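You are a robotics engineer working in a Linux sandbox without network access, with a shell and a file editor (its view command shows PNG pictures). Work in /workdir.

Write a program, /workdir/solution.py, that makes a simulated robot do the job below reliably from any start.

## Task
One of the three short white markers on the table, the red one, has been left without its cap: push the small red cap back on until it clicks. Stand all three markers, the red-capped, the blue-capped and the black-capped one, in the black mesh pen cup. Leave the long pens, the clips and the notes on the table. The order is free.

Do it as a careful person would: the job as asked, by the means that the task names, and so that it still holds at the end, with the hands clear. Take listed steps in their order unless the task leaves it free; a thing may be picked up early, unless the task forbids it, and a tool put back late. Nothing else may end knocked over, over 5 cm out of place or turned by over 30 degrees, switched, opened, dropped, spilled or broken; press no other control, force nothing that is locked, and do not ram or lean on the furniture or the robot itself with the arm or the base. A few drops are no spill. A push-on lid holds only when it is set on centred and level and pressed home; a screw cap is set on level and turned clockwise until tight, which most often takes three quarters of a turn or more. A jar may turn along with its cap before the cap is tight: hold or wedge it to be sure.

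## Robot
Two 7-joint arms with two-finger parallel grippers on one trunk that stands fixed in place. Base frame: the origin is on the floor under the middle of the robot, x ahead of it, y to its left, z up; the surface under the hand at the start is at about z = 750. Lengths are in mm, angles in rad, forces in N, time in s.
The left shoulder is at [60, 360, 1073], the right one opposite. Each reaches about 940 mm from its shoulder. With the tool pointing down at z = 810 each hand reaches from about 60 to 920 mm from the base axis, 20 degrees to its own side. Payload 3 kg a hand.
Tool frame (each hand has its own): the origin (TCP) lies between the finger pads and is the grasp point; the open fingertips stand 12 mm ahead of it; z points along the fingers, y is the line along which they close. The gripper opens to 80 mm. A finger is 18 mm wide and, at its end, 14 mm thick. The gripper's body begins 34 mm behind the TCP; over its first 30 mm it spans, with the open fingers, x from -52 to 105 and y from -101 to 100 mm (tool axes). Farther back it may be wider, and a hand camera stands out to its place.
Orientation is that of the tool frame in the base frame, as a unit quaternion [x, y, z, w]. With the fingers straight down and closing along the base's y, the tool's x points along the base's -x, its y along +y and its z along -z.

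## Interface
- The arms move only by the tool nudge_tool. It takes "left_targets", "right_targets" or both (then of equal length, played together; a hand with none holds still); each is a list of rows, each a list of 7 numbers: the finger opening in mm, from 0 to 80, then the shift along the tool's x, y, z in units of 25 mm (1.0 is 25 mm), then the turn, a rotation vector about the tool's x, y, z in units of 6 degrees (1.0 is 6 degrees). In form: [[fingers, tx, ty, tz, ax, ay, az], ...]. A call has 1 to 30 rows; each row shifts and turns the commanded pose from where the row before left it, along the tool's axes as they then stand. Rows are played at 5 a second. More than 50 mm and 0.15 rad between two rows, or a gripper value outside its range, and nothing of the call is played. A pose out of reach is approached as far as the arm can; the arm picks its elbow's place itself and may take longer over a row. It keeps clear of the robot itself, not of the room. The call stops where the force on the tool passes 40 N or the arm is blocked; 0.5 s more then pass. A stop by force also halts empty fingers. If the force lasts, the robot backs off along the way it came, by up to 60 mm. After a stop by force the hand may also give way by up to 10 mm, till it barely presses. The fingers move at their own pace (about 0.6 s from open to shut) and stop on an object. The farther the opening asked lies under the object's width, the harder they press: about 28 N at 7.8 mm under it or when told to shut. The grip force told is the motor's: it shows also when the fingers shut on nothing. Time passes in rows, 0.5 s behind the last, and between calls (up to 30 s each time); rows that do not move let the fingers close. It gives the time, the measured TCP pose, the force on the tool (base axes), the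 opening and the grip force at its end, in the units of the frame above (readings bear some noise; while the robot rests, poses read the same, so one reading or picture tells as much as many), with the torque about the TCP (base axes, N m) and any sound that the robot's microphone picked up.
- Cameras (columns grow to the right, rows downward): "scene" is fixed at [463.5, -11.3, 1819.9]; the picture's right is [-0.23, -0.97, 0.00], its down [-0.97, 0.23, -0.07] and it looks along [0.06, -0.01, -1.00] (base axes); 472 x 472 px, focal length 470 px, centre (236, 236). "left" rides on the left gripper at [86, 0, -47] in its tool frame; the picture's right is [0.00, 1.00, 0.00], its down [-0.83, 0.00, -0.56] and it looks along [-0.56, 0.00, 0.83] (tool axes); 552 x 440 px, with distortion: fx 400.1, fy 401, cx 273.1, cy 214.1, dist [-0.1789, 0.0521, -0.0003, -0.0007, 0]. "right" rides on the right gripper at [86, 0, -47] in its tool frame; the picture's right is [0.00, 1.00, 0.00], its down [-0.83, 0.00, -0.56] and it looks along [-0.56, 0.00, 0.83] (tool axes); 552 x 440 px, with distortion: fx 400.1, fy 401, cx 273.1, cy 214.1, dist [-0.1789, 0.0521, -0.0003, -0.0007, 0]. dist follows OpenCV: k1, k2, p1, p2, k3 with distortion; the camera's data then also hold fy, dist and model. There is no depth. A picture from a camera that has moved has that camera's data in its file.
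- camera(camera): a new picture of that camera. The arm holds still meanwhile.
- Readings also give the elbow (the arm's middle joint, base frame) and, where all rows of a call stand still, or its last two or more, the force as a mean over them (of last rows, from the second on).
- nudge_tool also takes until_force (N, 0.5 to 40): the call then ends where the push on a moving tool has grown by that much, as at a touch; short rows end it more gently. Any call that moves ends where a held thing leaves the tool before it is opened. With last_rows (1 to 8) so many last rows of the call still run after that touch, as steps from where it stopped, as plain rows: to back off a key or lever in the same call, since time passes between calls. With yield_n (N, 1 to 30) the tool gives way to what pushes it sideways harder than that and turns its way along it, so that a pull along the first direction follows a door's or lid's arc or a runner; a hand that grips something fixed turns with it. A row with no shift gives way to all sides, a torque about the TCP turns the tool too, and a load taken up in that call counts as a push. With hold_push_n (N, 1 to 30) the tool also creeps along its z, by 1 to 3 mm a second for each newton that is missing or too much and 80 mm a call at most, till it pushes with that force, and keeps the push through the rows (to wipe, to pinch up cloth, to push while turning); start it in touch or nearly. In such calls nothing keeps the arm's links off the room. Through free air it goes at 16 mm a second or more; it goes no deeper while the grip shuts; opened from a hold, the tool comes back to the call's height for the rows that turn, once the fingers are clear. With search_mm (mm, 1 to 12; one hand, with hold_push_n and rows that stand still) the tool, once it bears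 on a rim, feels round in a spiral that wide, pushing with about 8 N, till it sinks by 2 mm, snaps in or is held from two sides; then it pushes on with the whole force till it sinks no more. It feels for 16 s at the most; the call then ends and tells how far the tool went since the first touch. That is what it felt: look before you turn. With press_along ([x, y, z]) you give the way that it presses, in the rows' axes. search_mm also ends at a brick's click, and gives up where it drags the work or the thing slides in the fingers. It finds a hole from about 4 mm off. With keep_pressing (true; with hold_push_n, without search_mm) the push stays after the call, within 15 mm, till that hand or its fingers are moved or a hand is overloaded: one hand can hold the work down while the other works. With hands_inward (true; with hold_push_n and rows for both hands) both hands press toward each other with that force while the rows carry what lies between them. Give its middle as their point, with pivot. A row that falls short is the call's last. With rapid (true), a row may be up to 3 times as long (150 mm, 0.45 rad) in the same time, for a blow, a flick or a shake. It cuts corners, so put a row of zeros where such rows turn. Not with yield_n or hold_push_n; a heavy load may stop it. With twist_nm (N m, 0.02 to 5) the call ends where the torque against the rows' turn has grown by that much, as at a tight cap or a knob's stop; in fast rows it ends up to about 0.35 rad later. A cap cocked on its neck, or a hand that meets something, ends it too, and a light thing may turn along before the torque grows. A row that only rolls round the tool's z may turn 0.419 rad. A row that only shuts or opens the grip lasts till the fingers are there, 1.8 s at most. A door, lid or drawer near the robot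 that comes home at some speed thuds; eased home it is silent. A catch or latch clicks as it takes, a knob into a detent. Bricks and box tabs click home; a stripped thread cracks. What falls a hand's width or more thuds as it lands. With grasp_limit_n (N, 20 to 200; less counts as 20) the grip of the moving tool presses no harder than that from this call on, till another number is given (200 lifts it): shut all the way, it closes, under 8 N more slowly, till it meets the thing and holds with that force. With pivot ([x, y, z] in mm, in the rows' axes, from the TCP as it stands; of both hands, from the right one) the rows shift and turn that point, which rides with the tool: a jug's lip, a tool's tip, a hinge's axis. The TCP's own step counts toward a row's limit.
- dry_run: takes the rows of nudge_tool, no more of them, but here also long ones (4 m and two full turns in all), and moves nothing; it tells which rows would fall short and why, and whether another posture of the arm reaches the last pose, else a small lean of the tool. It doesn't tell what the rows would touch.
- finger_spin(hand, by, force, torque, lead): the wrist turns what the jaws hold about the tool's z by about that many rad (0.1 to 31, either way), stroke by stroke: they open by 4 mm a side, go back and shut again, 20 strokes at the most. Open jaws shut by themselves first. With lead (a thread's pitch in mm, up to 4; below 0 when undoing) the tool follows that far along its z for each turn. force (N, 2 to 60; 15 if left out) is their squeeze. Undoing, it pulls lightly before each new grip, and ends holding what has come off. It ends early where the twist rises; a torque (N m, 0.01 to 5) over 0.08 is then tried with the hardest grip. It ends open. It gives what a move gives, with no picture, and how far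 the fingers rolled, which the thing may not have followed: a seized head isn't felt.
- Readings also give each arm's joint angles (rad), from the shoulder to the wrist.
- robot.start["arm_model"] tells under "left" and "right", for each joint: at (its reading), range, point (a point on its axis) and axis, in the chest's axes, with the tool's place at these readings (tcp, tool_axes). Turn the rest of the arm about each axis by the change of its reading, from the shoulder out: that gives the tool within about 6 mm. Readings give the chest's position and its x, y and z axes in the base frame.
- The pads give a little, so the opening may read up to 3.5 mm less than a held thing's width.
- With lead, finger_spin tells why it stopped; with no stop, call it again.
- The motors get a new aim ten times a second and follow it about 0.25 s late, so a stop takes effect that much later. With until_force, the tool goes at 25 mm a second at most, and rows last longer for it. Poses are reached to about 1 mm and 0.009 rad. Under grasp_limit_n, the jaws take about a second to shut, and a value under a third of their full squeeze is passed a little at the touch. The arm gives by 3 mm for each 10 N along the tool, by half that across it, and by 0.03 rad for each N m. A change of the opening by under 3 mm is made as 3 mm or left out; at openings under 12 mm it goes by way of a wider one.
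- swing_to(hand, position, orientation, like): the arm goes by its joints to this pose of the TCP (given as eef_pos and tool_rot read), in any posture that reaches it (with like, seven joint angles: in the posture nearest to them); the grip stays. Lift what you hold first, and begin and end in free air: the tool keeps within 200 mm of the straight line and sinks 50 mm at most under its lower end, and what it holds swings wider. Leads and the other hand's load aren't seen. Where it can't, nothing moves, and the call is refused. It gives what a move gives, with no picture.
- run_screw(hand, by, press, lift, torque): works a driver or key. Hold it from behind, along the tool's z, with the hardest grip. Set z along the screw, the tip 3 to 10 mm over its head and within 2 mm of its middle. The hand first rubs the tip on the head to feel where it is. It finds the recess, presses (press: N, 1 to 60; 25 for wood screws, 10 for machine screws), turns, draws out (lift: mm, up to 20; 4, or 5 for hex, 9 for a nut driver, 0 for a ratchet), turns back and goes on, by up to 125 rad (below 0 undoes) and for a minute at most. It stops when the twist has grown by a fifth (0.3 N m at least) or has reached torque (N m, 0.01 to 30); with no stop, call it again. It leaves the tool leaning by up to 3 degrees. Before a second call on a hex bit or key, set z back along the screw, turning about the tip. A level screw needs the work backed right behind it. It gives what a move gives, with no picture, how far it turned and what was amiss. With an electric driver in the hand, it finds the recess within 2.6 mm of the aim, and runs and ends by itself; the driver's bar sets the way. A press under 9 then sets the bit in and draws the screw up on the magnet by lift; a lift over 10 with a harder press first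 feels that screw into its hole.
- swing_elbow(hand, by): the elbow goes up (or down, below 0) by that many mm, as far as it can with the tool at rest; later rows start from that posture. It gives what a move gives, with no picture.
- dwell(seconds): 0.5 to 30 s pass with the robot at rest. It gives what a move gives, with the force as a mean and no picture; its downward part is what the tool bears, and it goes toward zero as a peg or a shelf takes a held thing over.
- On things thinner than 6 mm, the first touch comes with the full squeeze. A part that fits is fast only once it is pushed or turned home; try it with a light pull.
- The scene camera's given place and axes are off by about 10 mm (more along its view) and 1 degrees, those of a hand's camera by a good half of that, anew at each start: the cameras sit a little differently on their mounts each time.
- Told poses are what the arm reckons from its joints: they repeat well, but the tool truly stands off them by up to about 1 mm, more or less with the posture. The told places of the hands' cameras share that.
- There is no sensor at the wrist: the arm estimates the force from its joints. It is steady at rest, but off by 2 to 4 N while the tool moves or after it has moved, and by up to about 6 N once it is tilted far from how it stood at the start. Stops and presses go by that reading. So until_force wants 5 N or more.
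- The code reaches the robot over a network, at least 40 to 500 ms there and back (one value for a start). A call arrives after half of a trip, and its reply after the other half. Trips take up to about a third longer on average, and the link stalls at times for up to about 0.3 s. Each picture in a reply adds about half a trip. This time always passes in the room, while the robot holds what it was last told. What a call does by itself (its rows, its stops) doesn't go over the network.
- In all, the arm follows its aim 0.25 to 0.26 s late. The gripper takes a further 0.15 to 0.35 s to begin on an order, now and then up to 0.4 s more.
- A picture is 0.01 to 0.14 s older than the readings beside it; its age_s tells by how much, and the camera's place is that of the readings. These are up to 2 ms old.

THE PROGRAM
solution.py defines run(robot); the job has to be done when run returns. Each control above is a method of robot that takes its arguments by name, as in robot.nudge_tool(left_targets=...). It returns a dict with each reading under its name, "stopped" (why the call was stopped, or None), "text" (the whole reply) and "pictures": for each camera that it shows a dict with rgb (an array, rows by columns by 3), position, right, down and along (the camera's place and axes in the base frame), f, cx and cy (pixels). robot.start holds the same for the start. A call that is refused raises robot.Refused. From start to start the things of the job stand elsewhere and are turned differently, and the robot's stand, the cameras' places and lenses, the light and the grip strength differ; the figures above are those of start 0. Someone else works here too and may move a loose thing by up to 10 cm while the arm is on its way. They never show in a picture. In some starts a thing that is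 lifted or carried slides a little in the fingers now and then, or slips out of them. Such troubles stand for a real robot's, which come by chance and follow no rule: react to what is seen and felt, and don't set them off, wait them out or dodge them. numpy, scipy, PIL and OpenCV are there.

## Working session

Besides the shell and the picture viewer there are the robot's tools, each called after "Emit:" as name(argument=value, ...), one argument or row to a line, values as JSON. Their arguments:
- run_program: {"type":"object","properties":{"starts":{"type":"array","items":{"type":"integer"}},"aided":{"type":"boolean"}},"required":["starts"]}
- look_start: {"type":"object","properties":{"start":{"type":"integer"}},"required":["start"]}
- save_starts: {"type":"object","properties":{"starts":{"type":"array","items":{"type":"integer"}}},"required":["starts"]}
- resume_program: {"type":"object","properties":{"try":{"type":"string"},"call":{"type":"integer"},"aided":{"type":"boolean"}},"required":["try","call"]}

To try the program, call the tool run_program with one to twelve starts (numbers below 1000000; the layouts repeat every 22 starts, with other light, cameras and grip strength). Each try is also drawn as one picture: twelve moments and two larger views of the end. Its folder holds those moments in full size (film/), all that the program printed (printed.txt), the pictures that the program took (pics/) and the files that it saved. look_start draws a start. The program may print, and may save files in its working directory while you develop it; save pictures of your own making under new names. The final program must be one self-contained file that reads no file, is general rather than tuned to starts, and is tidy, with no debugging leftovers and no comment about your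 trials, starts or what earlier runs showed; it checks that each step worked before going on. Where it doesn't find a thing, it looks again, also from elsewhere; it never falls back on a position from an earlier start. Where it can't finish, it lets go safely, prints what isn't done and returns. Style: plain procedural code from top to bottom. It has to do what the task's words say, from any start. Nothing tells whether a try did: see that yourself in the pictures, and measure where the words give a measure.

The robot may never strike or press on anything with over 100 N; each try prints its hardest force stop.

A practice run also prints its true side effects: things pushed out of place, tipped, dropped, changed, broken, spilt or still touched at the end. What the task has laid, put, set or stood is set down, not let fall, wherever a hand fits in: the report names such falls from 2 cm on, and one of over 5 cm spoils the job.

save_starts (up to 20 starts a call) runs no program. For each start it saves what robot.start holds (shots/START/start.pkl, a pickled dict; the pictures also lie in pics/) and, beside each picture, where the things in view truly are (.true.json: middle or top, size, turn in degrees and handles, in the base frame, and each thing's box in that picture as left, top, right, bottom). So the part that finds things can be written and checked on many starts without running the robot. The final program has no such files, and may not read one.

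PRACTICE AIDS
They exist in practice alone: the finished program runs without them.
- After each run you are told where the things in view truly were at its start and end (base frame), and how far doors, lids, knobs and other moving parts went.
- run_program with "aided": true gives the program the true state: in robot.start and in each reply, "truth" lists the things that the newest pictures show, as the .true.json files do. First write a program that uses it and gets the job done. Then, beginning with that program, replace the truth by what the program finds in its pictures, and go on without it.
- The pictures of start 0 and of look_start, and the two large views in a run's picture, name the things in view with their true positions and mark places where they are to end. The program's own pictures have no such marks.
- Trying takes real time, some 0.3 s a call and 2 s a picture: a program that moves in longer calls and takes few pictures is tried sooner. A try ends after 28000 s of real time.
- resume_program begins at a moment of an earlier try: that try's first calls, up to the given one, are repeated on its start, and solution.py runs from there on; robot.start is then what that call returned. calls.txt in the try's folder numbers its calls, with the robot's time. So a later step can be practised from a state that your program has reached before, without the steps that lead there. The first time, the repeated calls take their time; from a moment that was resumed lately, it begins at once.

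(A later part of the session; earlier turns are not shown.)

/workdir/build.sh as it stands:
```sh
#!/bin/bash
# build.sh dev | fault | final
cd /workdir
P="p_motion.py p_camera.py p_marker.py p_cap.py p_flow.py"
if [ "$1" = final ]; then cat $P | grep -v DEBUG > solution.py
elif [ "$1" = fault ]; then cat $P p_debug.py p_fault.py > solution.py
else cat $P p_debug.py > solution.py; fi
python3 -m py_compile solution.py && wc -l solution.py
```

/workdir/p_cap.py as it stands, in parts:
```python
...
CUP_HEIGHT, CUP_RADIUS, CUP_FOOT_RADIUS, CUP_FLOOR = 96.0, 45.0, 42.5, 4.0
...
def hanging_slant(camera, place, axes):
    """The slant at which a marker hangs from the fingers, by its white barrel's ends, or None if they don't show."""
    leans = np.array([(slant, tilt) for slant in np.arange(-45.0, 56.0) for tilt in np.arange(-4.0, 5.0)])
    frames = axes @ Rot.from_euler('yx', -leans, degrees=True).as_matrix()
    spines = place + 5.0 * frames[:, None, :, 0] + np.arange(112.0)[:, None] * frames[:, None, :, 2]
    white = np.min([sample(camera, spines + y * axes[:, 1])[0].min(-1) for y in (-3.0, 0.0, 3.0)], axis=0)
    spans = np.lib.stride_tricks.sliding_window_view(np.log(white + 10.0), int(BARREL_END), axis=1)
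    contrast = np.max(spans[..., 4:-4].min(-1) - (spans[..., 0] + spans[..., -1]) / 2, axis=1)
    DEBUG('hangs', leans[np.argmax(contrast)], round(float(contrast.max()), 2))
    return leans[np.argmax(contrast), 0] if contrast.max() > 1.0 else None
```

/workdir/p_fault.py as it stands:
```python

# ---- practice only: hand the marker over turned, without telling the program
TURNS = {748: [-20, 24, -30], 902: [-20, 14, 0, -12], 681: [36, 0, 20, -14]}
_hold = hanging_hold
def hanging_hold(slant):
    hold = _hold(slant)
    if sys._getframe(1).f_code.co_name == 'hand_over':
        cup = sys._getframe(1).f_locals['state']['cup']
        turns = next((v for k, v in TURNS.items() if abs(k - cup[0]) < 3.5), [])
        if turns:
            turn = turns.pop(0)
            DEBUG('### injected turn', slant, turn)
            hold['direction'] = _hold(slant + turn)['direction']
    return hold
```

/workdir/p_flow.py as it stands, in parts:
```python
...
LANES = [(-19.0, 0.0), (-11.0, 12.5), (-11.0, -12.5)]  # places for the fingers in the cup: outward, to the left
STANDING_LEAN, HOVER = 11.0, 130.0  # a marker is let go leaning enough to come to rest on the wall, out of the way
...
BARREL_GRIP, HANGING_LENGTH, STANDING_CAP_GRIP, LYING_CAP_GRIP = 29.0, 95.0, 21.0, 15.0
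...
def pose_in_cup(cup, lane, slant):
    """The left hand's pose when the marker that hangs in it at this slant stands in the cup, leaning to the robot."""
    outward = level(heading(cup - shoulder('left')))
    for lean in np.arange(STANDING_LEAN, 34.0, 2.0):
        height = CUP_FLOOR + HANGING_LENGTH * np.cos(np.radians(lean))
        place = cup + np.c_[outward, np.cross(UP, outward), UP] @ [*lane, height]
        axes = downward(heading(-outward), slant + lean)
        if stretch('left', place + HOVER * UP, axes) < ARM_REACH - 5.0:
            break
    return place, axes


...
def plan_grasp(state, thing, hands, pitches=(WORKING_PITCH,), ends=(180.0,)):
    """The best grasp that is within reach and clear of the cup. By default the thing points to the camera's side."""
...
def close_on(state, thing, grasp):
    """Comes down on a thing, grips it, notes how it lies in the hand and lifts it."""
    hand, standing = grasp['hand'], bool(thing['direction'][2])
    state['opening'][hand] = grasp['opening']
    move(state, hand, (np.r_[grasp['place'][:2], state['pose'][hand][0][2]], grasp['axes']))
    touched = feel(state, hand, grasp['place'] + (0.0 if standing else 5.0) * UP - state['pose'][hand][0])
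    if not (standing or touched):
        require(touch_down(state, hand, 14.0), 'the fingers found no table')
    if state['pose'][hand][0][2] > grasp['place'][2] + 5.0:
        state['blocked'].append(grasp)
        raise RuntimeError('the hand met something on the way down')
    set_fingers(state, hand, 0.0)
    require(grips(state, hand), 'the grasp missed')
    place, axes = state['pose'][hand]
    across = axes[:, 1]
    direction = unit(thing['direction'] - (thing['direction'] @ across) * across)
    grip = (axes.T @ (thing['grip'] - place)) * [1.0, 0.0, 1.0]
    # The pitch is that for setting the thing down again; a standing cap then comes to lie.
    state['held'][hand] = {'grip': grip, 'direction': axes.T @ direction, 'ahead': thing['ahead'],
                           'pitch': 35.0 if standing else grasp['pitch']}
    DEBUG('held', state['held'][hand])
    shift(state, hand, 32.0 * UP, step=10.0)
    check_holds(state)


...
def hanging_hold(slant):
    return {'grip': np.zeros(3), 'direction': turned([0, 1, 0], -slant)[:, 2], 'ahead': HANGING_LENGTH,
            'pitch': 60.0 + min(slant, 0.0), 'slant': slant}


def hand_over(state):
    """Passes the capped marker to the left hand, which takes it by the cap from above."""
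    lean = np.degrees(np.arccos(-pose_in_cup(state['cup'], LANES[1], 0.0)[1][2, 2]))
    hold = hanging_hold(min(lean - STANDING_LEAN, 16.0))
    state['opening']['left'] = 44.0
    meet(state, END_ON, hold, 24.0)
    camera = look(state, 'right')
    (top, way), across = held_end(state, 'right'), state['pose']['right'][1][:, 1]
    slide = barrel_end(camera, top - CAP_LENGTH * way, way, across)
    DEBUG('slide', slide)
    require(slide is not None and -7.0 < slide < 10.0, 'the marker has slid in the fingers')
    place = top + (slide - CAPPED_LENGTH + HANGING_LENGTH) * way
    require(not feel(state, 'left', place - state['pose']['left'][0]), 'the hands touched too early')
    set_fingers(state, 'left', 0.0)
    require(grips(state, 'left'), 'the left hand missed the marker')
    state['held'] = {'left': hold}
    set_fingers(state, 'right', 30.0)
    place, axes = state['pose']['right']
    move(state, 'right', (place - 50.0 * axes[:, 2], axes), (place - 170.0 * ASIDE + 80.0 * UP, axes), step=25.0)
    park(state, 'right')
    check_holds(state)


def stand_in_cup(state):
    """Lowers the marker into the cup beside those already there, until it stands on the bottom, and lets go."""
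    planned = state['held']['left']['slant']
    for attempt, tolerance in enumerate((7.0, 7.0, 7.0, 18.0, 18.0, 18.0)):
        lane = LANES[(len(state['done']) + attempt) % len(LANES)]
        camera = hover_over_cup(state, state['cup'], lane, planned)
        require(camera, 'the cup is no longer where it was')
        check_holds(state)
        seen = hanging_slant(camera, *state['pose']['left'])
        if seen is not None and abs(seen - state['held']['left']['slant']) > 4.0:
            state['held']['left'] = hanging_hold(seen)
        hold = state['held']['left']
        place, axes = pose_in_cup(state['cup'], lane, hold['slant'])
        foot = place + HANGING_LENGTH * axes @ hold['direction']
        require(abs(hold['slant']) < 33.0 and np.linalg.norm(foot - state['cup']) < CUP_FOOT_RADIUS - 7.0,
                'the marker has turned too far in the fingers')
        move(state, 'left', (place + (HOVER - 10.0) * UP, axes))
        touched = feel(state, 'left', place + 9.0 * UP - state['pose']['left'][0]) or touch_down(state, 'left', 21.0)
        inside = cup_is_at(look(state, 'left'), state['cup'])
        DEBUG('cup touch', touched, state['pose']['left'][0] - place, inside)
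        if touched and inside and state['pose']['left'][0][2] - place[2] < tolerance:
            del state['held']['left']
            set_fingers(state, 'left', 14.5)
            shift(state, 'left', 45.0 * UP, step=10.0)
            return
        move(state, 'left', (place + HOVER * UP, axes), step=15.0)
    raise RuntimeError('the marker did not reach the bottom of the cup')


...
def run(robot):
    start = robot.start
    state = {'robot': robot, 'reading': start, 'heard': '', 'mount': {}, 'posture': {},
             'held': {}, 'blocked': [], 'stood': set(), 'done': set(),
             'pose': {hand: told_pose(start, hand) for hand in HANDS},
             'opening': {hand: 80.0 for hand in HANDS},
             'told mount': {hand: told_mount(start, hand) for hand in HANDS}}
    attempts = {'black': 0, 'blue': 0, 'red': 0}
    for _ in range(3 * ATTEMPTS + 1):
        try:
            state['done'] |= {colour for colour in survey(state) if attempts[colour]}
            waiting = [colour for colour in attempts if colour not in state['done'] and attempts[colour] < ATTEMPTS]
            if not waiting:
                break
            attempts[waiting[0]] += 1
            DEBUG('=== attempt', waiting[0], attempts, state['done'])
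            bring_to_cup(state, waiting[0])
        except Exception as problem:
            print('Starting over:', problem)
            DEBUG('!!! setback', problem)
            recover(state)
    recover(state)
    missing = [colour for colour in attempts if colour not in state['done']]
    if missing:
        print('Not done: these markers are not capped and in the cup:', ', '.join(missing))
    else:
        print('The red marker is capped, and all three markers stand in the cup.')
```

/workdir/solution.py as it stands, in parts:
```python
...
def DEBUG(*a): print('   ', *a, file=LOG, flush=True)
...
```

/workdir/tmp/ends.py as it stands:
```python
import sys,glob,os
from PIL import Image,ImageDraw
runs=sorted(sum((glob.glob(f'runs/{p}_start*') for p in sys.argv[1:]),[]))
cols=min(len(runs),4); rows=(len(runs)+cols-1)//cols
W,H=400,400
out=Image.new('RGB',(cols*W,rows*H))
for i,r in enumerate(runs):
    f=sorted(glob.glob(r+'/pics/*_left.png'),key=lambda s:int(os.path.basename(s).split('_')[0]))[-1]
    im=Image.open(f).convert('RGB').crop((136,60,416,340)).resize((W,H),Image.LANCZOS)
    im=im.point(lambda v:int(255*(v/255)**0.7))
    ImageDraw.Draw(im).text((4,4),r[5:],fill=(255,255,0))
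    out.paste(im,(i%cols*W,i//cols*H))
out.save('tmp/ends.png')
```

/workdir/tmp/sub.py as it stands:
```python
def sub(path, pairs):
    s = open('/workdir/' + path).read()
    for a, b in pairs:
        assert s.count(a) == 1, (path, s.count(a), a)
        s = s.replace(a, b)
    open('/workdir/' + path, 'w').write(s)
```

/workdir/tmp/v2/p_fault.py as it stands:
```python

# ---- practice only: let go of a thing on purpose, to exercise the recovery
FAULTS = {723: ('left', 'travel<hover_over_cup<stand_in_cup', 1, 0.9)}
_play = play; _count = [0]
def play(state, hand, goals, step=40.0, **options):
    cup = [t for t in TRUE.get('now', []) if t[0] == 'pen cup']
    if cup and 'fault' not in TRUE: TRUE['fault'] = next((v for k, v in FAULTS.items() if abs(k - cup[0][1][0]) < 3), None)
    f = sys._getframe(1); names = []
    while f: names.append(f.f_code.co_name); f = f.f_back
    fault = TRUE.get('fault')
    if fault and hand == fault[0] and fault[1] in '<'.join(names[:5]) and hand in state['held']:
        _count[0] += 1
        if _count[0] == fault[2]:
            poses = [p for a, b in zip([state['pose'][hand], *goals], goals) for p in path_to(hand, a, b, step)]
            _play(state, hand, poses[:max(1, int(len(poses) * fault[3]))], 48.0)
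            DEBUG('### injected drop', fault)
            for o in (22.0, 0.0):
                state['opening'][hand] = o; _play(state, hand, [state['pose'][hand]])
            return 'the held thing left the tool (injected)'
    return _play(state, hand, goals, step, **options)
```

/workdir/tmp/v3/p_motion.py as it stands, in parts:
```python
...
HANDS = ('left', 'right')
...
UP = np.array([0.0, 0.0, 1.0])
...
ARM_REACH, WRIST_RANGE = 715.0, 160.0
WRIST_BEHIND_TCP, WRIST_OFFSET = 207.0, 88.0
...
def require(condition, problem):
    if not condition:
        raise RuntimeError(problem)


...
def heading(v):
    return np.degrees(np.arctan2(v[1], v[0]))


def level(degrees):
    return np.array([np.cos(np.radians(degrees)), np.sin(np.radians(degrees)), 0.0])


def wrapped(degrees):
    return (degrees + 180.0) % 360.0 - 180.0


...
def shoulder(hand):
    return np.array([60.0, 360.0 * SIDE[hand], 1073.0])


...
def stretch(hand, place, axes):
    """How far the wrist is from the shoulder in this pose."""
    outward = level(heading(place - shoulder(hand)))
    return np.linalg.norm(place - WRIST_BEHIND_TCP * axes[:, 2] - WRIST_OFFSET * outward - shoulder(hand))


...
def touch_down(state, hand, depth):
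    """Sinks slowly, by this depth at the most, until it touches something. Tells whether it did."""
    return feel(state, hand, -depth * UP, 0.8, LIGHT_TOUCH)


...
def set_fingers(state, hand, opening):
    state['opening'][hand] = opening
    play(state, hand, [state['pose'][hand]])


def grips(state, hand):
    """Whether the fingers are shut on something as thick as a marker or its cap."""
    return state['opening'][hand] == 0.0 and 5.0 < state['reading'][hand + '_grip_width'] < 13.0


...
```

View /workdir/tmp/m.png

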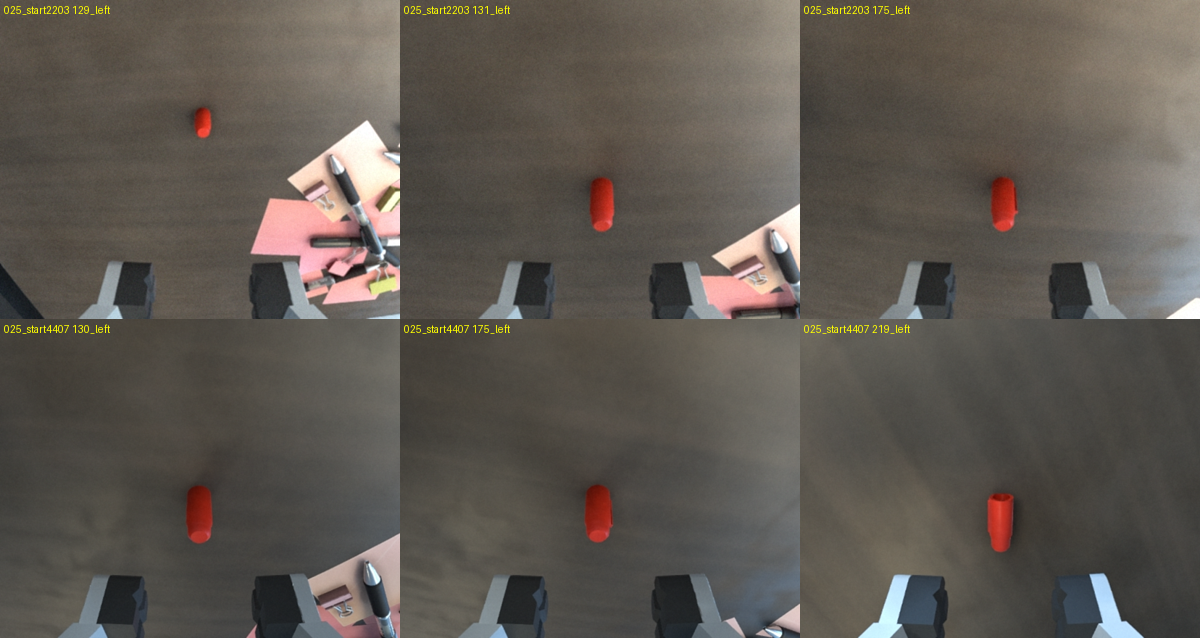

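```bash
cd /workdir && cp solution.py tmp/old_sol.py && python3 - <<'E'
import sys
sys.path.insert(0,'tmp')
from sub import sub
sub('p_motion.py',[("""    outward = level(heading(place - shoulder(hand)))
    return np.linalg.norm(place - WRIST_BEHIND_TCP * axes[:, 2] - WRIST_OFFSET * outward - shoulder(hand))
""","""    x, y, z = axes.T @ (place - shoulder(hand))
    return np.hypot(np.hypot(x, y) - WRIST_OFFSET, z - WRIST_BEHIND_TCP)
""")])
sub('p_cap.py',[("if contrast.max() > 1.0 else None","if contrast.max() > 0.7 else None")])
sub('p_flow.py',[
("        if stretch('left', place + HOVER * UP, axes) < ARM_REACH - 5.0:\n","        if max(stretch('left', place + rise * UP, axes) for rise in (0.0, HOVER)) < ARM_REACH - 5.0:\n"),
("""        require(touch_down(state, hand, 14.0), 'the fingers found no table')
    if state['pose'][hand][0][2] > grasp['place'][2] + 5.0:
        state['blocked'].append(grasp)
        raise RuntimeError('the hand met something on the way down')
""","""        touched = touch_down(state, hand, 14.0)
    if state['pose'][hand][0][2] > grasp['place'][2] + 5.0:
        state['blocked'].append(grasp)
        raise RuntimeError('the hand did not get all the way down')
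    require(standing or touched, 'the fingers found no table')
"""),
("""    set_fingers(state, 'left', 0.0)
    require(grips(state, 'left'), 'the left hand missed the marker')
""","""    require(np.linalg.norm(place - state['pose']['left'][0]) < 4.0, 'the left arm fell short')
    set_fingers(state, 'left', 0.0)
    cap_width, barrel_width = (state['reading'][hand + '_grip_width'] for hand in HANDS)
    require(grips(state, 'left') and cap_width > barrel_width - 1.0, 'the left hand has no full hold on the cap')
"""),
("""        foot = place + HANGING_LENGTH * axes @ hold['direction']
        require(abs(hold['slant']) < 33.0 and np.linalg.norm(foot - state['cup']) < CUP_FOOT_RADIUS - 7.0,
                'the marker has turned too far in the fingers')
""","""        upright = off_plumb(axes @ hold['direction']) < STANDING_LEAN + 5.0
        require(hold['slant'] == planned or (upright and abs(hold['slant']) < 33.0),
                'the marker has turned too far in the fingers')
"""),
("""    lean = np.degrees(np.arccos(-pose_in_cup(state['cup'], LANES[1], 0.0)[1][2, 2]))
""","""    lean = off_plumb(pose_in_cup(state['cup'], LANES[1], 0.0)[1][:, 2])
""")])
sub('p_motion.py',[("""def wrapped(degrees):""","""def off_plumb(direction):
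    return np.degrees(np.arccos(min(-direction[2], 1.0)))


def wrapped(degrees):""")])
open('p_fault.py','w').write('''
# ---- practice only: hand the marker over turned, without telling the program
TURNS = {748: [-20, 24, -30], 902: [-20, 14, 0, -12], 681: [36, 0, 20, -14], 825: [-22, -10, 28, 0]}
_meet = meet
def meet(state, stance, left_hold, distance):
    if sys._getframe(1).f_code.co_name == 'hand_over':
        turns = next((v for k, v in TURNS.items() if abs(k - state['cup'][0]) < 4.5), [])
        if turns:
            turn = turns.pop(0)
            DEBUG('### injected turn', left_hold['slant'], turn)
            left_hold = hanging_hold(left_hold['slant'] + turn)
    return _meet(state, stance, left_hold, distance)
''')
E
./build.sh fault; cd tmp; python3 - <<'E'
import sys
sys.path[:0]=['/workdir','/workdir/tmp']
import solution as N, old_sol as O, numpy as np
cups=[(635,306),(697,289),(748,170),(825,201),(704,47),(752,140),(902,219),(856,64),(672,29),(925,200),(925,130),(950,200)]
for c in cups:
    cup=np.array([*c,750.])
    r=[]
    for M in (O,N):
        p,a=M.pose_in_cup(cup,M.LANES[1],0.0); r.append((round(N.off_plumb(a[:,2])),round(N.stretch('left',p,a)),round(N.stretch('left',p+130*N.UP,a))))
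    print(c,'old',r[0],'new',r[1])
def show(g): return g and (g['hand'],g['pitch'],round(N.heading(-g['axes'][:,0])),round(N.stretch(g['hand'],g['place'],g['axes'])),round(g['cost']))
for mid,h,cup in (((809,-106),105,(902,219)),((809,-206),105,(672,29)),((543,179),60,(635,306)),((543,79),60,(672,29))):
    d=N.level(h); st={'cup':np.array([*cup,750.]),'blocked':[]}
    th={'direction':d,'grip':np.array([*mid,755.])-16*d}
    print(mid,[show(M.plan_grasp(st,th,['right'])) for M in (O,N)])
d=N.level(131); st={'cup':np.array([747,173,750.]),'blocked':[]}
for along in (0,20,42,56):
    th={'direction':d,'grip':np.array([984.8,68,755.])+(29+along)*d}
    print(along,[show(M.plan_grasp(st,th,N.HANDS,pitches=(-20.,0.,15.,30.),ends=(0.,180.))) for M in (O,N)])
E
```

```text
1228 solution.py
(635, 306) old (11, 443, 450) new (11, 443, 450)
(697, 289) old (11, 506, 512) new (11, 506, 512)
(748, 170) old (11, 578, 584) new (11, 578, 584)
(825, 201) old (11, 646, 651) new (11, 646, 651)
(704, 47) old (11, 581, 586) new (11, 581, 586)
(752, 140) old (11, 591, 596) new (11, 591, 596)
(902, 219) old (15, 706, 709) new (15, 706, 709)
(856, 64) old (15, 702, 704) new (15, 702, 704)
(672, 29) old (11, 560, 566) new (11, 560, 566)
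(925, 200) old (23, 711, 709) new (25, 706, 703)
(925, 130) old (27, 717, 713) new (31, 710, 703)
(950, 200) old (29, 723, 717) new (33, 716, 707)
(809, -106) [('right', 18.0, -75, 711, 19), ('right', 18.0, -75, 711, 18)]
(809, -206) [('right', 18.0, -75, 694, 11), ('right', 18.0, -75, 694, 10)]
(543, 179) [('right', 18.0, -120, 576, 8), ('right', 18.0, -120, 576, 8)]
(543, 79) [('right', 18.0, -145, 507, 33), ('right', 18.0, -145, 507, 33)]
0 [None, None]
20 [None, None]
42 [None, None]
56 [('left', 30.0, 161, 736, 63), None]
```

```bash
cd /workdir && python3 - <<'E'
import glob,re,sys
sys.path[:0]=['/workdir','/workdir/tmp']
import os
C={}
for f in sorted(glob.glob('runs/0[12]*/log.txt')):
    m=re.search(r"\('pen cup', \[(\d+), (-?\d+)",open(f).read())
    if m: C[int(f.split('/')[1].split('start')[1])%22]=(int(m.group(1)),int(m.group(2)))
os.chdir('tmp')
import solution as N, old_sol as O, numpy as np
for l,c in sorted(C.items()):
    cup=np.array([*c,750.]); r=[]
    for M in (O,N):
        p,a=M.pose_in_cup(cup,M.LANES[1],0.0); r.append((round(N.off_plumb(a[:,2])),round(N.stretch('left',p,a)),round(N.stretch('left',p+130*N.UP,a))))
    if r[1][0]>11: print(l,c,r)
print(sorted(C.values()))
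E
```

```text
11 (902, 219) [(15, 706, 709), (15, 706, 709)]
17 (856, 64) [(15, 702, 704), (15, 702, 704)]
18 (908, 255) [(15, 707, 710), (15, 707, 710)]
[(617, 338), (649, 291), (672, 29), (675, 159), (681, 186), (693, 261), (703, 211), (704, 47), (722, 129), (723, 290), (732, 302), (748, 170), (752, 140), (755, 113), (775, 173), (781, 132), (825, 201), (856, 64), (902, 219), (908, 255)]
```

Emit:
run_program(
  starts=[68,99,69,71],
  aided=true,
)

```text
start 68: the program ran to its end; ended at 428 s after 195 calls; force stops 0; side effects: none; picture: runs/027_start68/film.png
truly, at the start (base frame, mm): red marker middle [759.0, -156.0, 755.0], turned 15.0 degrees; pen cup middle [748.0, 170.0, 799.0], turned -173.0 degrees; blue marker middle [419.0, -135.0, 755.0], turned 0.0 degrees; black marker middle [493.0, 129.0, 755.0], turned -30.0 degrees; marker cap middle [513.0, 163.0, 755.0], turned -30.0 degrees; pen cap middle [581.0, -167.0, 756.0], turned 83.0 degrees; memo note middle [546.0, -155.0, 750.0], its own corners [[578.0, -198.0, 750.0], [589.0, -123.0, 750.0], [514.0, -111.0, 750.0], [503.0, -186.0, 750.0]], 100% lying open; black pen button middle [521.0, -272.0, 756.0], slid to -0.0 (shut 0.0, open 7.0); small pink clip jaw middle [554.0, -104.0, 755.0], turned to -0.0 degrees (shut 0.0, open 36.0); gel pen middle [594.0, -124.0, 761.0], turned -147.0 degrees; upper small pink clip handle middle [565.0, -117.0, 754.0], turned to -0.0 degrees (shut 0.0, open 165.0); marker cap middle [420.0, -95.0, 755.0], turned 0.0 degrees; small binder clip middle [554.0, -104.0, 753.0], turned -50.0 degrees; black pen button middle [636.0, -183.0, 767.0], slid to -0.0 (shut 0.0, open 7.0); gel pen middle [588.0, -242.0, 755.0], turned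 113.0 degrees; medium pink clip jaw middle [604.0, -215.0, 756.0], turned to -0.0 degrees (shut 0.0, open 36.0)
truly, at the end (base frame, mm): red marker middle [734.0, 164.0, 797.0], turned 111.0 degrees; pen cup middle [748.0, 171.0, 799.0], turned -173.0 degrees; blue marker middle [741.0, 186.0, 797.0], turned 144.0 degrees; black marker middle [732.0, 176.0, 798.0], turned -174.0 degrees; black pen button middle [521.0, -272.0, 756.0], slid to -0.0 (shut 0.0, open 7.0); memo note middle [557.0, -257.0, 750.0], its own corners [[538.0, -307.0, 750.0], [607.0, -276.0, 750.0], [577.0, -207.0, 750.0], [507.0, -237.0, 750.0]], 100% lying open; storage box middle [678.0, -439.0, 798.0], turned -87.0 degrees; gel pen middle [588.0, -242.0, 755.0], turned 113.0 degrees; storage box lid middle [687.0, -584.0, 827.0], turned to 182.3 degrees (shut 0.0, open 182.0); medium pink clip jaw middle [604.0, -215.0, 756.0], turned to -0.0 degrees (shut 0.0, open 36.0); medium binder clip middle [603.0, -215.0, 753.0], turned 58.0 degrees; memo note middle [646.0, -270.0, 750.0], its own corners [[685.0, -234.0, 750.0], [609.0, -231.0, 750.0], [607.0, -307.0, 750.0], [683.0, -310.0, 750.0]], 100% lying open; memo note middle [546.0, -155.0, 750.0], its own corners [[578.0, -198.0, 750.0], [589.0, -123.0, 750.0], [514.0, -111.0, 750.0], [503.0, -186.0, 750.0]], 100% lying open; pen cap middle [581.0, -167.0, 756.0], turned 83.0 degrees; memo note middle [593.0, -182.0, 751.0], its own corners [[629.0, -142.0, 751.0], [553.0, -147.0, 751.0], [558.0, -222.0, 756.0], [633.0, -218.0, 750.0]], 100% lying open; large green clip jaw middle [672.0, -260.0, 758.0], turned to -0.0 degrees (shut 0.0, open 36.0)
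truly, parts that move: black pen button slides from 0 (shut) to 7 (open) mm: -0 at the start, -0 to -0 on the way, -0 at the end; small pink clip jaw turns from 0 (shut) to 36 (open) degrees: -0 at the start, -0 to -0 on the way, -0 at the end; upper small pink clip handle turns from 0 (shut) to 165 (open) degrees: -0 at the start, -0 to -0 on the way, -0 at the end; medium pink clip jaw turns from 0 (shut) to 36 (open) degrees: -0 at the start, -0 to -0 on the way, -0 at the end; storage box lid turns from 0 (shut) to 182 (open) degrees: 182.3 at the start, 182.3 to 182.3 on the way, 182.3 at the end; black pen refill slides from 0 (shut) to 7 (open) mm: -0 at the start, -0 to -0 on the way, -0 at the end; clear pen refill slides from 0 (shut) to 7 (open) mm: -0 at the start, -0 to -0 on the way, -0 at the end; clear pen button slides from 0 (shut) to 7 (open) mm: -0 at the start, -0 to -0 on the way, -0 at the end
Starting over: the left arm fell short
The red marker is capped, and all three markers stand in the cup.

start 99: the program ran to its end; ended at 561 s after 230 calls; force stops 0; side effects: none; picture: runs/027_start99/film.png
truly, at the start (base frame, mm): red marker middle [809.0, -106.0, 755.0], turned 15.0 degrees; pen cup middle [902.0, 219.0, 799.0], turned -52.0 degrees; blue marker middle [469.0, -85.0, 755.0], turned 0.0 degrees; black marker middle [543.0, 179.0, 755.0], turned -30.0 degrees; marker cap middle [563.0, 213.0, 755.0], turned -30.0 degrees; black pen button middle [685.0, -136.0, 767.0], slid to -0.0 (shut 0.0, open 7.0); gel pen middle [638.0, -192.0, 755.0], turned 113.0 degrees; black pen button middle [571.0, -222.0, 756.0], slid to -0.0 (shut 0.0, open 7.0); medium pink clip jaw middle [654.0, -165.0, 756.0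], turned to -0.0 degrees (shut 0.0, open 36.0); pen cap middle [630.0, -117.0, 756.0], turned 83.0 degrees; memo note middle [607.0, -207.0, 750.0], its own corners [[588.0, -257.0, 750.0], [657.0, -226.0, 750.0], [627.0, -157.0, 750.0], [557.0, -187.0, 750.0]], 100% lying open; medium binder clip middle [653.0, -166.0, 753.0], turned 58.0 degrees; upper medium pink clip handle middle [666.0, -146.0, 754.0], turned to -0.0 degrees (shut 0.0, open 163.0); memo note middle [643.0, -133.0, 751.0], its own corners [[678.0, -92.0, 751.0], [602.0, -98.0, 750.0], [609.0, -173.0, 756.0], [684.0, -168.0, 750.0]], 100% lying open; gel pen middle [644.0, -76.0, 761.0], turned -149.0 degrees; marker cap middle [510.0, 19.0, 763.0], turned -90.0 degrees
truly, at the end (base frame, mm): red marker middle [885.0, 214.0, 797.0], turned -51.0 degrees; pen cup middle [900.0, 223.0, 799.0], turned -56.0 degrees; blue marker middle [890.0, 236.0, 796.0], turned 133.0 degrees; black marker middle [877.0, 226.0, 799.0], turned 138.0 degrees; black pen button middle [571.0, -222.0, 756.0], slid to -0.0 (shut 0.0, open 7.0); storage box lid middle [737.0, -534.0, 827.0], turned to 182.3 degrees (shut 0.0, open 182.0); memo note middle [607.0, -207.0, 750.0], its own corners [[588.0, -257.0, 750.0], [657.0, -226.0, 750.0], [627.0, -157.0, 750.0], [557.0, -187.0, 750.0]], 100% lying open; storage box middle [728.0, -389.0, 798.0], turned -87.0 degrees; gel pen middle [638.0, -192.0, 755.0], turned 113.0 degrees; phone middle [590.0, -732.0, 754.0], turned 84.0 degrees; memo note middle [696.0, -220.0, 750.0], its own corners [[735.0, -184.0, 750.0], [659.0, -181.0, 750.0], [657.0, -257.0, 750.0], [733.0, -260.0, 750.0]], 100% lying open; medium pink clip jaw middle [654.0, -165.0, 756.0], turned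 to -0.0 degrees (shut 0.0, open 36.0); medium binder clip middle [653.0, -166.0, 753.0], turned 58.0 degrees
truly, parts that move: black pen button slides from 0 (shut) to 7 (open) mm: -0 at the start, -0 to -0 on the way, -0 at the end; medium pink clip jaw turns from 0 (shut) to 36 (open) degrees: -0 at the start, -0 to -0 on the way, -0 at the end; upper medium pink clip handle turns from 0 (shut) to 163 (open) degrees: -0 at the start, -0 to -0 on the way, -0 at the end; lower medium pink clip handle turns from 0 (shut) to 163 (open) degrees: -0 at the start, -0 to -0 on the way, -0 at the end; storage box lid turns from 0 (shut) to 182 (open) degrees: 182.3 at the start, 182.3 to 182.3 on the way, 182.3 at the end; clear pen button slides from 0 (shut) to 7 (open) mm: -0 at the start, -0 to -0 on the way, -0 at the end; black pen refill slides from 0 (shut) to 7 (open) mm: -0 at the start, -0 to -0 on the way, -0 at the end; clear pen refill slides from 0 (shut) to 7 (open) mm: -0 at the start, -0 to -0 on the way, -0 at the end
Starting over: the marker has turned too far in the fingers
Starting over: the marker has turned too far in the fingers
The red marker is capped, and all three markers stand in the cup.

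start 69: the program ran to its end; ended at 621 s after 270 calls; force stops 0; side effects: none; picture: runs/027_start69/film.png
truly, at the start (base frame, mm): red marker middle [759.0, -206.0, 755.0], turned 15.0 degrees; pen cup middle [681.0, 186.0, 799.0], turned -91.0 degrees; blue marker middle [419.0, -185.0, 755.0], turned 0.0 degrees; black marker middle [493.0, 79.0, 755.0], turned -30.0 degrees; marker cap middle [513.0, 113.0, 755.0], turned -30.0 degrees; black pen button middle [522.0, -322.0, 756.0], slid to -0.0 (shut 0.0, open 7.0); memo note middle [557.0, -307.0, 750.0], its own corners [[538.0, -357.0, 750.0], [607.0, -326.0, 750.0], [577.0, -257.0, 750.0], [507.0, -287.0, 750.0]], 100% lying open; gel pen middle [588.0, -292.0, 755.0], turned 113.0 degrees; marker cap middle [420.0, -145.0, 755.0], turned 0.0 degrees; memo note middle [546.0, -205.0, 750.0], its own corners [[578.0, -248.0, 750.0], [589.0, -173.0, 750.0], [514.0, -161.0, 750.0], [503.0, -237.0, 750.0]], 100% lying open; pen cap middle [579.0, -221.0, 757.0], turned 85.0 degrees; medium pink clip jaw middle [604.0, -265.0, 756.0], turned to -0.0 degrees (shut 0.0, open 36.0); medium binder clip middle [603.0, -266.0, 753.0], turned 58.0 degrees; memo note middle [593.0, -233.0, 751.0], its own corners [[628.0, -192.0, 751.0], [552.0, -198.0, 751.0], [559.0, -273.0, 756.0], [634.0, -268.0, 750.0]], 100% lying open; small pink clip jaw middle [554.0, -154.0, 755.0], turned to -0.0 degrees (shut 0.0, open 36.0); black pen button middle [633.0, -237.0, 767.0], slid to -0.0 (shut 0.0, open 7.0)
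truly, at the end (base frame, mm): red marker middle [666.0, 181.0, 797.0], turned 138.0 degrees; pen cup middle [681.0, 187.0, 799.0], turned -92.0 degrees; blue marker middle [674.0, 203.0, 797.0], turned 123.0 degrees; black marker middle [665.0, 194.0, 798.0], turned 56.0 degrees; black pen button middle [522.0, -322.0, 756.0], slid to -0.0 (shut 0.0, open 7.0); memo note middle [557.0, -307.0, 750.0], its own corners [[538.0, -357.0, 750.0], [607.0, -326.0, 750.0], [577.0, -257.0, 750.0], [507.0, -287.0, 750.0]], 100% lying open; gel pen middle [588.0, -292.0, 755.0], turned 113.0 degrees; medium pink clip jaw middle [604.0, -265.0, 756.0], turned to -0.0 degrees (shut 0.0, open 36.0); storage box middle [678.0, -489.0, 798.0], turned -87.0 degrees; medium binder clip middle [603.0, -266.0, 753.0], turned 58.0 degrees; pen cap middle [579.0, -221.0, 757.0], turned 85.0 degrees; memo note middle [546.0, -205.0, 750.0], its own corners [[578.0, -248.0, 750.0], [589.0, -173.0, 750.0], [514.0, -161.0, 750.0], [503.0, -237.0, 750.0]], 100% lying open; memo note middle [646.0, -320.0, 750.0], its own corners [[685.0, -284.0, 750.0], [609.0, -281.0, 750.0], [607.0, -357.0, 750.0], [683.0, -360.0, 750.0]], 100% lying open; memo note middle [593.0, -233.0, 751.0], its own corners [[628.0, -192.0, 751.0], [552.0, -198.0, 751.0], [559.0, -273.0, 756.0], [634.0, -268.0, 750.0]], 100% lying open; upper medium pink clip handle middle [616.0, -246.0, 754.0], turned to -0.0 degrees (shut 0.0, open 163.0); lower medium pink clip handle middle [616.0, -246.0, 752.0], turned to -0.0 degrees (shut 0.0, open 163.0)
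truly, parts that move: black pen button slides from 0 (shut) to 7 (open) mm: -0 at the start, -0 to -0 on the way, -0 at the end; medium pink clip jaw turns from 0 (shut) to 36 (open) degrees: -0 at the start, -0 to -0 on the way, -0 at the end; small pink clip jaw turns from 0 (shut) to 36 (open) degrees: -0 at the start, -0 to -0 on the way, -0 at the end; upper medium pink clip handle turns from 0 (shut) to 163 (open) degrees: -0 at the start, -0 to -0 on the way, -0 at the end; black pen refill slides from 0 (shut) to 7 (open) mm: -0 at the start, -0 to -0 on the way, -0 at the end; clear pen refill slides from 0 (shut) to 7 (open) mm: -0 at the start, -0 to -0 on the way, -0 at the end; upper small pink clip handle turns from 0 (shut) to 165 (open) degrees: -0 at the start, -0 to -0 on the way, -0 at the end; lower small pink clip handle turns from 0 (shut) to 165 (open) degrees: -0 at the start, -0 to -0 on the way, -0 at the end
Starting over: the marker has turned too far in the fingers
Starting over: stopped in row 8 (left hand): the held thing left the tool; the commanded pose is now the measured one
Starting over: stopped in row 4 (left hand): the held thing left the tool; the commanded pose is now the measured one
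The red marker is capped, and all three markers stand in the cup.

start 71: the program ran to its end; ended at 379 s after 156 calls; force stops 0; side effects: none; picture: runs/027_start71/film.png
truly, at the start (base frame, mm): red marker middle [809.0, -156.0, 755.0], turned 15.0 degrees; pen cup middle [825.0, 201.0, 799.0], turned -28.0 degrees; blue marker middle [469.0, -135.0, 755.0], turned 0.0 degrees; black marker middle [543.0, 129.0, 755.0], turned -30.0 degrees; black pen button middle [572.0, -272.0, 756.0], slid to -0.0 (shut 0.0, open 7.0); gel pen middle [638.0, -242.0, 755.0], turned 113.0 degrees; memo note middle [607.0, -257.0, 750.0], its own corners [[588.0, -307.0, 750.0], [657.0, -276.0, 750.0], [627.0, -207.0, 750.0], [557.0, -237.0, 750.0]], 100% lying open; medium pink clip jaw middle [654.0, -215.0, 756.0], turned to -0.0 degrees (shut 0.0, open 36.0); medium binder clip middle [653.0, -216.0, 753.0], turned 58.0 degrees; upper medium pink clip handle middle [666.0, -196.0, 754.0], turned to -0.0 degrees (shut 0.0, open 163.0); marker cap middle [563.0, 163.0, 755.0], turned -30.0 degrees; black pen button middle [694.0, -176.0, 767.0], slid to -0.0 (shut 0.0, open 7.0); pen cap middle [632.0, -159.0, 756.0], turned 82.0 degrees; memo note middle [643.0, -183.0, 751.0], its own corners [[678.0, -142.0, 751.0], [602.0, -148.0, 751.0], [609.0, -223.0, 756.0], [684.0, -218.0, 750.0]], 100% lying open; lower medium pink clip handle middle [666.0, -196.0, 752.0], turned to -0.0 degrees (shut 0.0, open 163.0); memo note middle [696.0, -270.0, 750.0], its own corners [[735.0, -234.0, 750.0], [659.0, -231.0, 750.0], [657.0, -307.0, 750.0], [733.0, -310.0, 750.0]], 100% lying open
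truly, at the end (base frame, mm): red marker middle [809.0, 187.0, 797.0], turned 90.0 degrees; pen cup middle [824.0, 199.0, 799.0], turned -28.0 degrees; blue marker middle [813.0, 211.0, 797.0], turned 136.0 degrees; black marker middle [810.0, 200.0, 797.0], turned 176.0 degrees; black pen button middle [572.0, -272.0, 756.0], slid to -0.0 (shut 0.0, open 7.0); memo note middle [607.0, -257.0, 750.0], its own corners [[588.0, -307.0, 750.0], [657.0, -276.0, 750.0], [627.0, -207.0, 750.0], [557.0, -237.0, 750.0]], 100% lying open; gel pen middle [638.0, -242.0, 755.0], turned 113.0 degrees; storage box middle [728.0, -439.0, 798.0], turned -87.0 degrees; storage box lid middle [737.0, -584.0, 827.0], turned to 182.3 degrees (shut 0.0, open 182.0); medium pink clip jaw middle [654.0, -215.0, 756.0], turned to -0.0 degrees (shut 0.0, open 36.0); medium binder clip middle [653.0, -216.0, 753.0], turned 58.0 degrees; memo note middle [696.0, -270.0, 750.0], its own corners [[735.0, -234.0, 750.0], [659.0, -231.0, 750.0], [657.0, -307.0, 750.0], [733.0, -310.0, 750.0]], 100% lying open; memo note middle [596.0, -155.0, 750.0], its own corners [[628.0, -198.0, 750.0], [639.0, -123.0, 750.0], [564.0, -111.0, 750.0], [553.0, -186.0, 750.0]], 100% lying open; memo note middle [643.0, -183.0, 751.0], its own corners [[678.0, -142.0, 751.0], [602.0, -148.0, 751.0], [609.0, -223.0, 756.0], [684.0, -218.0, 750.0]], 100% lying open; pen cap middle [632.0, -159.0, 755.0], turned 81.0 degrees; upper medium pink clip handle middle [666.0, -196.0, 754.0], turned to -0.0 degrees (shut 0.0, open 163.0)
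truly, parts that move: black pen button slides from 0 (shut) to 7 (open) mm: -0 at the start, -0 to -0 on the way, -0 at the end; medium pink clip jaw turns from 0 (shut) to 36 (open) degrees: -0 at the start, -0 to -0 on the way, -0 at the end; upper medium pink clip handle turns from 0 (shut) to 163 (open) degrees: -0 at the start, -0 to -0 on the way, -0 at the end; lower medium pink clip handle turns from 0 (shut) to 163 (open) degrees: -0 at the start, -0 to -0 on the way, -0 at the end; black pen refill slides from 0 (shut) to 7 (open) mm: -0 at the start, -0 to -0 on the way, -0 at the end; storage box lid turns from 0 (shut) to 182 (open) degrees: 182.3 at the start, 182.3 to 182.3 on the way, 182.3 at the end; clear pen refill slides from 0 (shut) to 7 (open) mm: -0 at the start, -0 to -0 on the way, -0 at the end; clear pen button slides from 0 (shut) to 7 (open) mm: -0 at the start, -0 to -0 on the way, -0 at the end
The red marker is capped, and all three markers stand in the cup.
```

```bash
cd /workdir && for r in 68 99 69 71; do echo == $r $(grep -E "injected|hangs|setback" runs/027_start$r/log.txt | sed -E 's/### injected turn [-0-9.e]+/T/; s/!!! setback/!/' | cut -c1-42 | tr -s ' ' | tr '\n' '|'); done; grep -E "close_on<pick_up_cap|left the tool|shot .* scene|snap" runs/027_start69/log.txt | tail -26 | sed -E 's/ e \[[^]]*\] [0-9.]+//; s/ q [-0-9. ]+/ /' | cut -c1-250; python3 tmp/ends.py 027
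```

```text
== 68 T -20| hangs [-18. -1.] 1.82| T 24| hangs [26. -1.] 1.22| T -30| ! the left arm fell short| hangs [ 0. -1.] 1.63|
== 99 T -20| hangs [-15. -1.] 1.88| ! the marker has turned too far in the| T 14| hangs [ 8. -1.] 1.86| T 0| hangs [ 4. -1.] 1.92| T -12| hangs [-7. 1.] 1.68| ! the marker has turned too far in the| hangs [ 4. -1.] 1.58|
== 69 T 36| hangs [36. 0.] 1.01| ! the marker has turned too far in the| T 0| hangs [0. 0.] 1.58| T 20| hangs [21. 0.] 1.24| ! stopped in row 8 (left hand): the he| ! stopped in row 4 (left hand): the he| T -14| hangs [-14. 1.] 1.29|
== 71 T -22| hangs [-20. 0.] 1.71| T -10| hangs [-9. -1.] 1.67| T 28| hangs [29. 0.] 0.95|
  shot 2 scene survey [('red', [759, -206, 755], 15.0, 90), ('pen cup', [681, 186, 799], -91.0, 0), ('blue', [419, -185, 755], 0.0, 90), ('black', [493, 79, 755], -30.0, 90), ('cap', [420, -145, 755], 0.0, 90)]
  shot 8 scene survey [('red', [759, -206, 755], 15.0, 90), ('pen cup', [681, 186, 799], -91.0, 0), ('blue', [419, -185, 755], 0.0, 90), ('black', [484, 226, 755], -177.0, 90), ('cap', [482, 265, 755], -177.0, 90), ('cap', [420, -145, 755], 0.0, 90)]
  shot 15 scene survey [('red', [759, -206, 755], 15.0, 90), ('pen cup', [681, 186, 799], -91.0, 0), ('blue', [419, -185, 755], 0.0, 90), ('black', [665, 193, 798], 51.0, 23), ('cap', [420, -145, 755], 0.0, 90), ('cap', [651, 198, 834], 51.0, 23)]
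  shot 22 scene survey [('red', [759, -206, 755], 15.0, 90), ('pen cup', [681, 187, 799], -92.0, 0), ('blue', [674, 203, 797], 123.0, 26), ('black', [665, 194, 798], 56.0, 23), ('cap', [658, 210, 832], 123.0, 26), ('cap', [651, 200, 834], 56.0, 23)]
344.7 close_on<pick_up_cap l [459.7 -79.  810. ] F [-1.2, 0.6, 1.7] w [(26.2, 0.1), (8.8, 38.0)] 
349.7 close_on<pick_up_cap l [459.5 -79.  803.4] F [-3.8, 0.2, 0.6] w [(9.7, 38.2), (8.8, 37.6)] 
351.9 carry<meet l [460.   19.5 803.5] F [-1.3, 0.1, 1.8] w [(0.0, 27.9), (8.8, 37.6)] stopped in row 8 (left hand): the held thing left the tool; the commanded p
    !!! setback stopped in row 8 (left hand): the held thing left the tool; the commanded pose is now the measured one
  shot 30 scene survey [('red', [397, -159, 755], 120.0, 90), ('pen cup', [681, 187, 799], -92.0, 0), ('blue', [674, 203, 797], 123.0, 26), ('black', [665, 194, 798], 56.0, 23), ('cap', [658, 210, 832], 123.0, 26)]
431.4 close_on<pick_up_cap l [450.9  12.3 809.8] F [-3.4, 1.6, 1.2] w [(26.0, 0.0), (8.8, 38.0)] 
439.1 close_on<pick_up_cap l [452.1  14.2 796.1] F [-2.6, 1.2, 1.1] w [(9.7, 38.6), (8.8, 38.3)] 
440.2 carry<meet l [458.6  20.3 796.5] F [-2.8, 1.3, 1.5] w [(0.0, 29.4), (8.8, 38.3)] stopped in row 4 (left hand): the held thing left the tool; the commanded p
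    !!! setback stopped in row 4 (left hand): the held thing left the tool; the commanded pose is now the measured one
  shot 38 scene survey [('red', [392, -252, 755], 108.0, 90), ('pen cup', [681, 187, 799], -92.0, 0), ('blue', [674, 203, 797], 123.0, 26), ('black', [665, 194, 798], 56.0, 23), ('cap', [658, 210, 832], 123.0, 26), ('cap', [651, 200, 834], 56.0, 23)]
520.3 close_on<pick_up_cap l [469.8   4.3 809.9] F [-1.6, 3.0, 1.6] w [(26.0, 0.0), (8.8, 38.6)] 
525.0 close_on<pick_up_cap l [469.5   6.2 802.6] F [-3.5, 1.3, 0.9] w [(9.7, 37.9), (8.8, 38.0)] 
548.1 push_cap_on l [468.4  68.  830.1] F [-4.8, 7.4, 6.5] w [(9.7, 37.8), (8.8, 37.7)] snap 
  shot 53 scene survey [('red', [666, 181, 797], 138.0, 27), ('pen cup', [681, 187, 799], -92.0, 0), ('blue', [674, 203, 797], 123.0, 26), ('black', [665, 194, 798], 56.0, 23), ('cap', [658, 210, 832], 123.0, 26), ('cap', [651, 200, 834], 56.0, 23), 
```

View /workdir/tmp/ends.png

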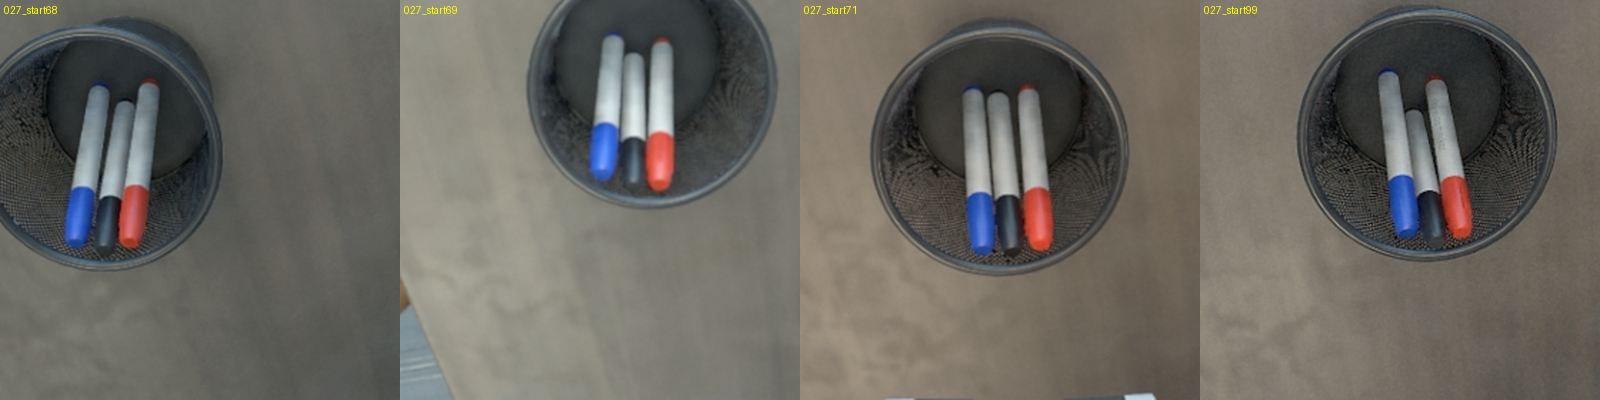

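```bash
cd /workdir && ./build.sh final && awk 'length>120{print "long line "FNR}' solution.py; grep -c -i -E "debug|truth|inject" solution.py; cp solution.py tmp/final_v4.py; diff tmp/final_v3.py solution.py | grep '^>' | cut -c1-125
```

```text
1165 solution.py
0
> def off_plumb(direction):
>     return np.degrees(np.arccos(min(-direction[2], 1.0)))
> 
> 
>     x, y, z = axes.T @ (place - shoulder(hand))
>     return np.hypot(np.hypot(x, y) - WRIST_OFFSET, z - WRIST_BEHIND_TCP)
> def hanging_slant(camera, place, axes):
>     """The slant at which a marker hangs from the fingers, by its white barrel's ends, or None if they don't show."""
>     leans = np.array([(slant, tilt) for slant in np.arange(-45.0, 56.0) for tilt in np.arange(-4.0, 5.0)])
>     frames = axes @ Rot.from_euler('yx', -leans, degrees=True).as_matrix()
>     spines = place + 5.0 * frames[:, None, :, 0] + np.arange(112.0)[:, None] * frames[:, None, :, 2]
>     white = np.min([sample(camera, spines + y * axes[:, 1])[0].min(-1) for y in (-3.0, 0.0, 3.0)], axis=0)
>     spans = np.lib.stride_tricks.sliding_window_view(np.log(white + 10.0), int(BARREL_END), axis=1)
>     contrast = np.max(spans[..., 4:-4].min(-1) - (spans[..., 0] + spans[..., -1]) / 2, axis=1)
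>     return leans[np.argmax(contrast), 0] if contrast.max() > 0.7 else None
> 
> 
>     for lean in np.arange(STANDING_LEAN, 34.0, 2.0):
>         height = CUP_FLOOR + HANGING_LENGTH * np.cos(np.radians(lean))
>         axes = downward(heading(-outward), slant + lean)
>         if max(stretch('left', place + rise * UP, axes) for rise in (0.0, HOVER)) < ARM_REACH - 5.0:
>         touched = touch_down(state, hand, 14.0)
>         raise RuntimeError('the hand did not get all the way down')
>     require(standing or touched, 'the fingers found no table')
> def hanging_hold(slant):
>     return {'grip': np.zeros(3), 'direction': turned([0, 1, 0], -slant)[:, 2], 'ahead': HANGING_LENGTH,
>             'pitch': 60.0 + min(slant, 0.0), 'slant': slant}
> 
> 
>     lean = off_plumb(pose_in_cup(state['cup'], LANES[1], 0.0)[1][:, 2])
>     hold = hanging_hold(min(lean - STANDING_LEAN, 16.0))
>     require(np.linalg.norm(place - state['pose']['left'][0]) < 4.0, 'the left arm fell short')
>     cap_width, barrel_width = (state['reading'][hand + '_grip_width'] for hand in HANDS)
>     require(grips(state, 'left') and cap_width > barrel_width - 1.0, 'the left hand has no full hold on the cap')
>     planned = state['held']['left']['slant']
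>         camera = hover_over_cup(state, state['cup'], lane, planned)
>         require(camera, 'the cup is no longer where it was')
>         seen = hanging_slant(camera, *state['pose']['left'])
>         if seen is not None and abs(seen - state['held']['left']['slant']) > 4.0:
>             state['held']['left'] = hanging_hold(seen)
>         hold = state['held']['left']
>         place, axes = pose_in_cup(state['cup'], lane, hold['slant'])
>         upright = off_plumb(axes @ hold['direction']) < STANDING_LEAN + 5.0
>         require(hold['slant'] == planned or (upright and abs(hold['slant']) < 33.0),
>                 'the marker has turned too far in the fingers')
```

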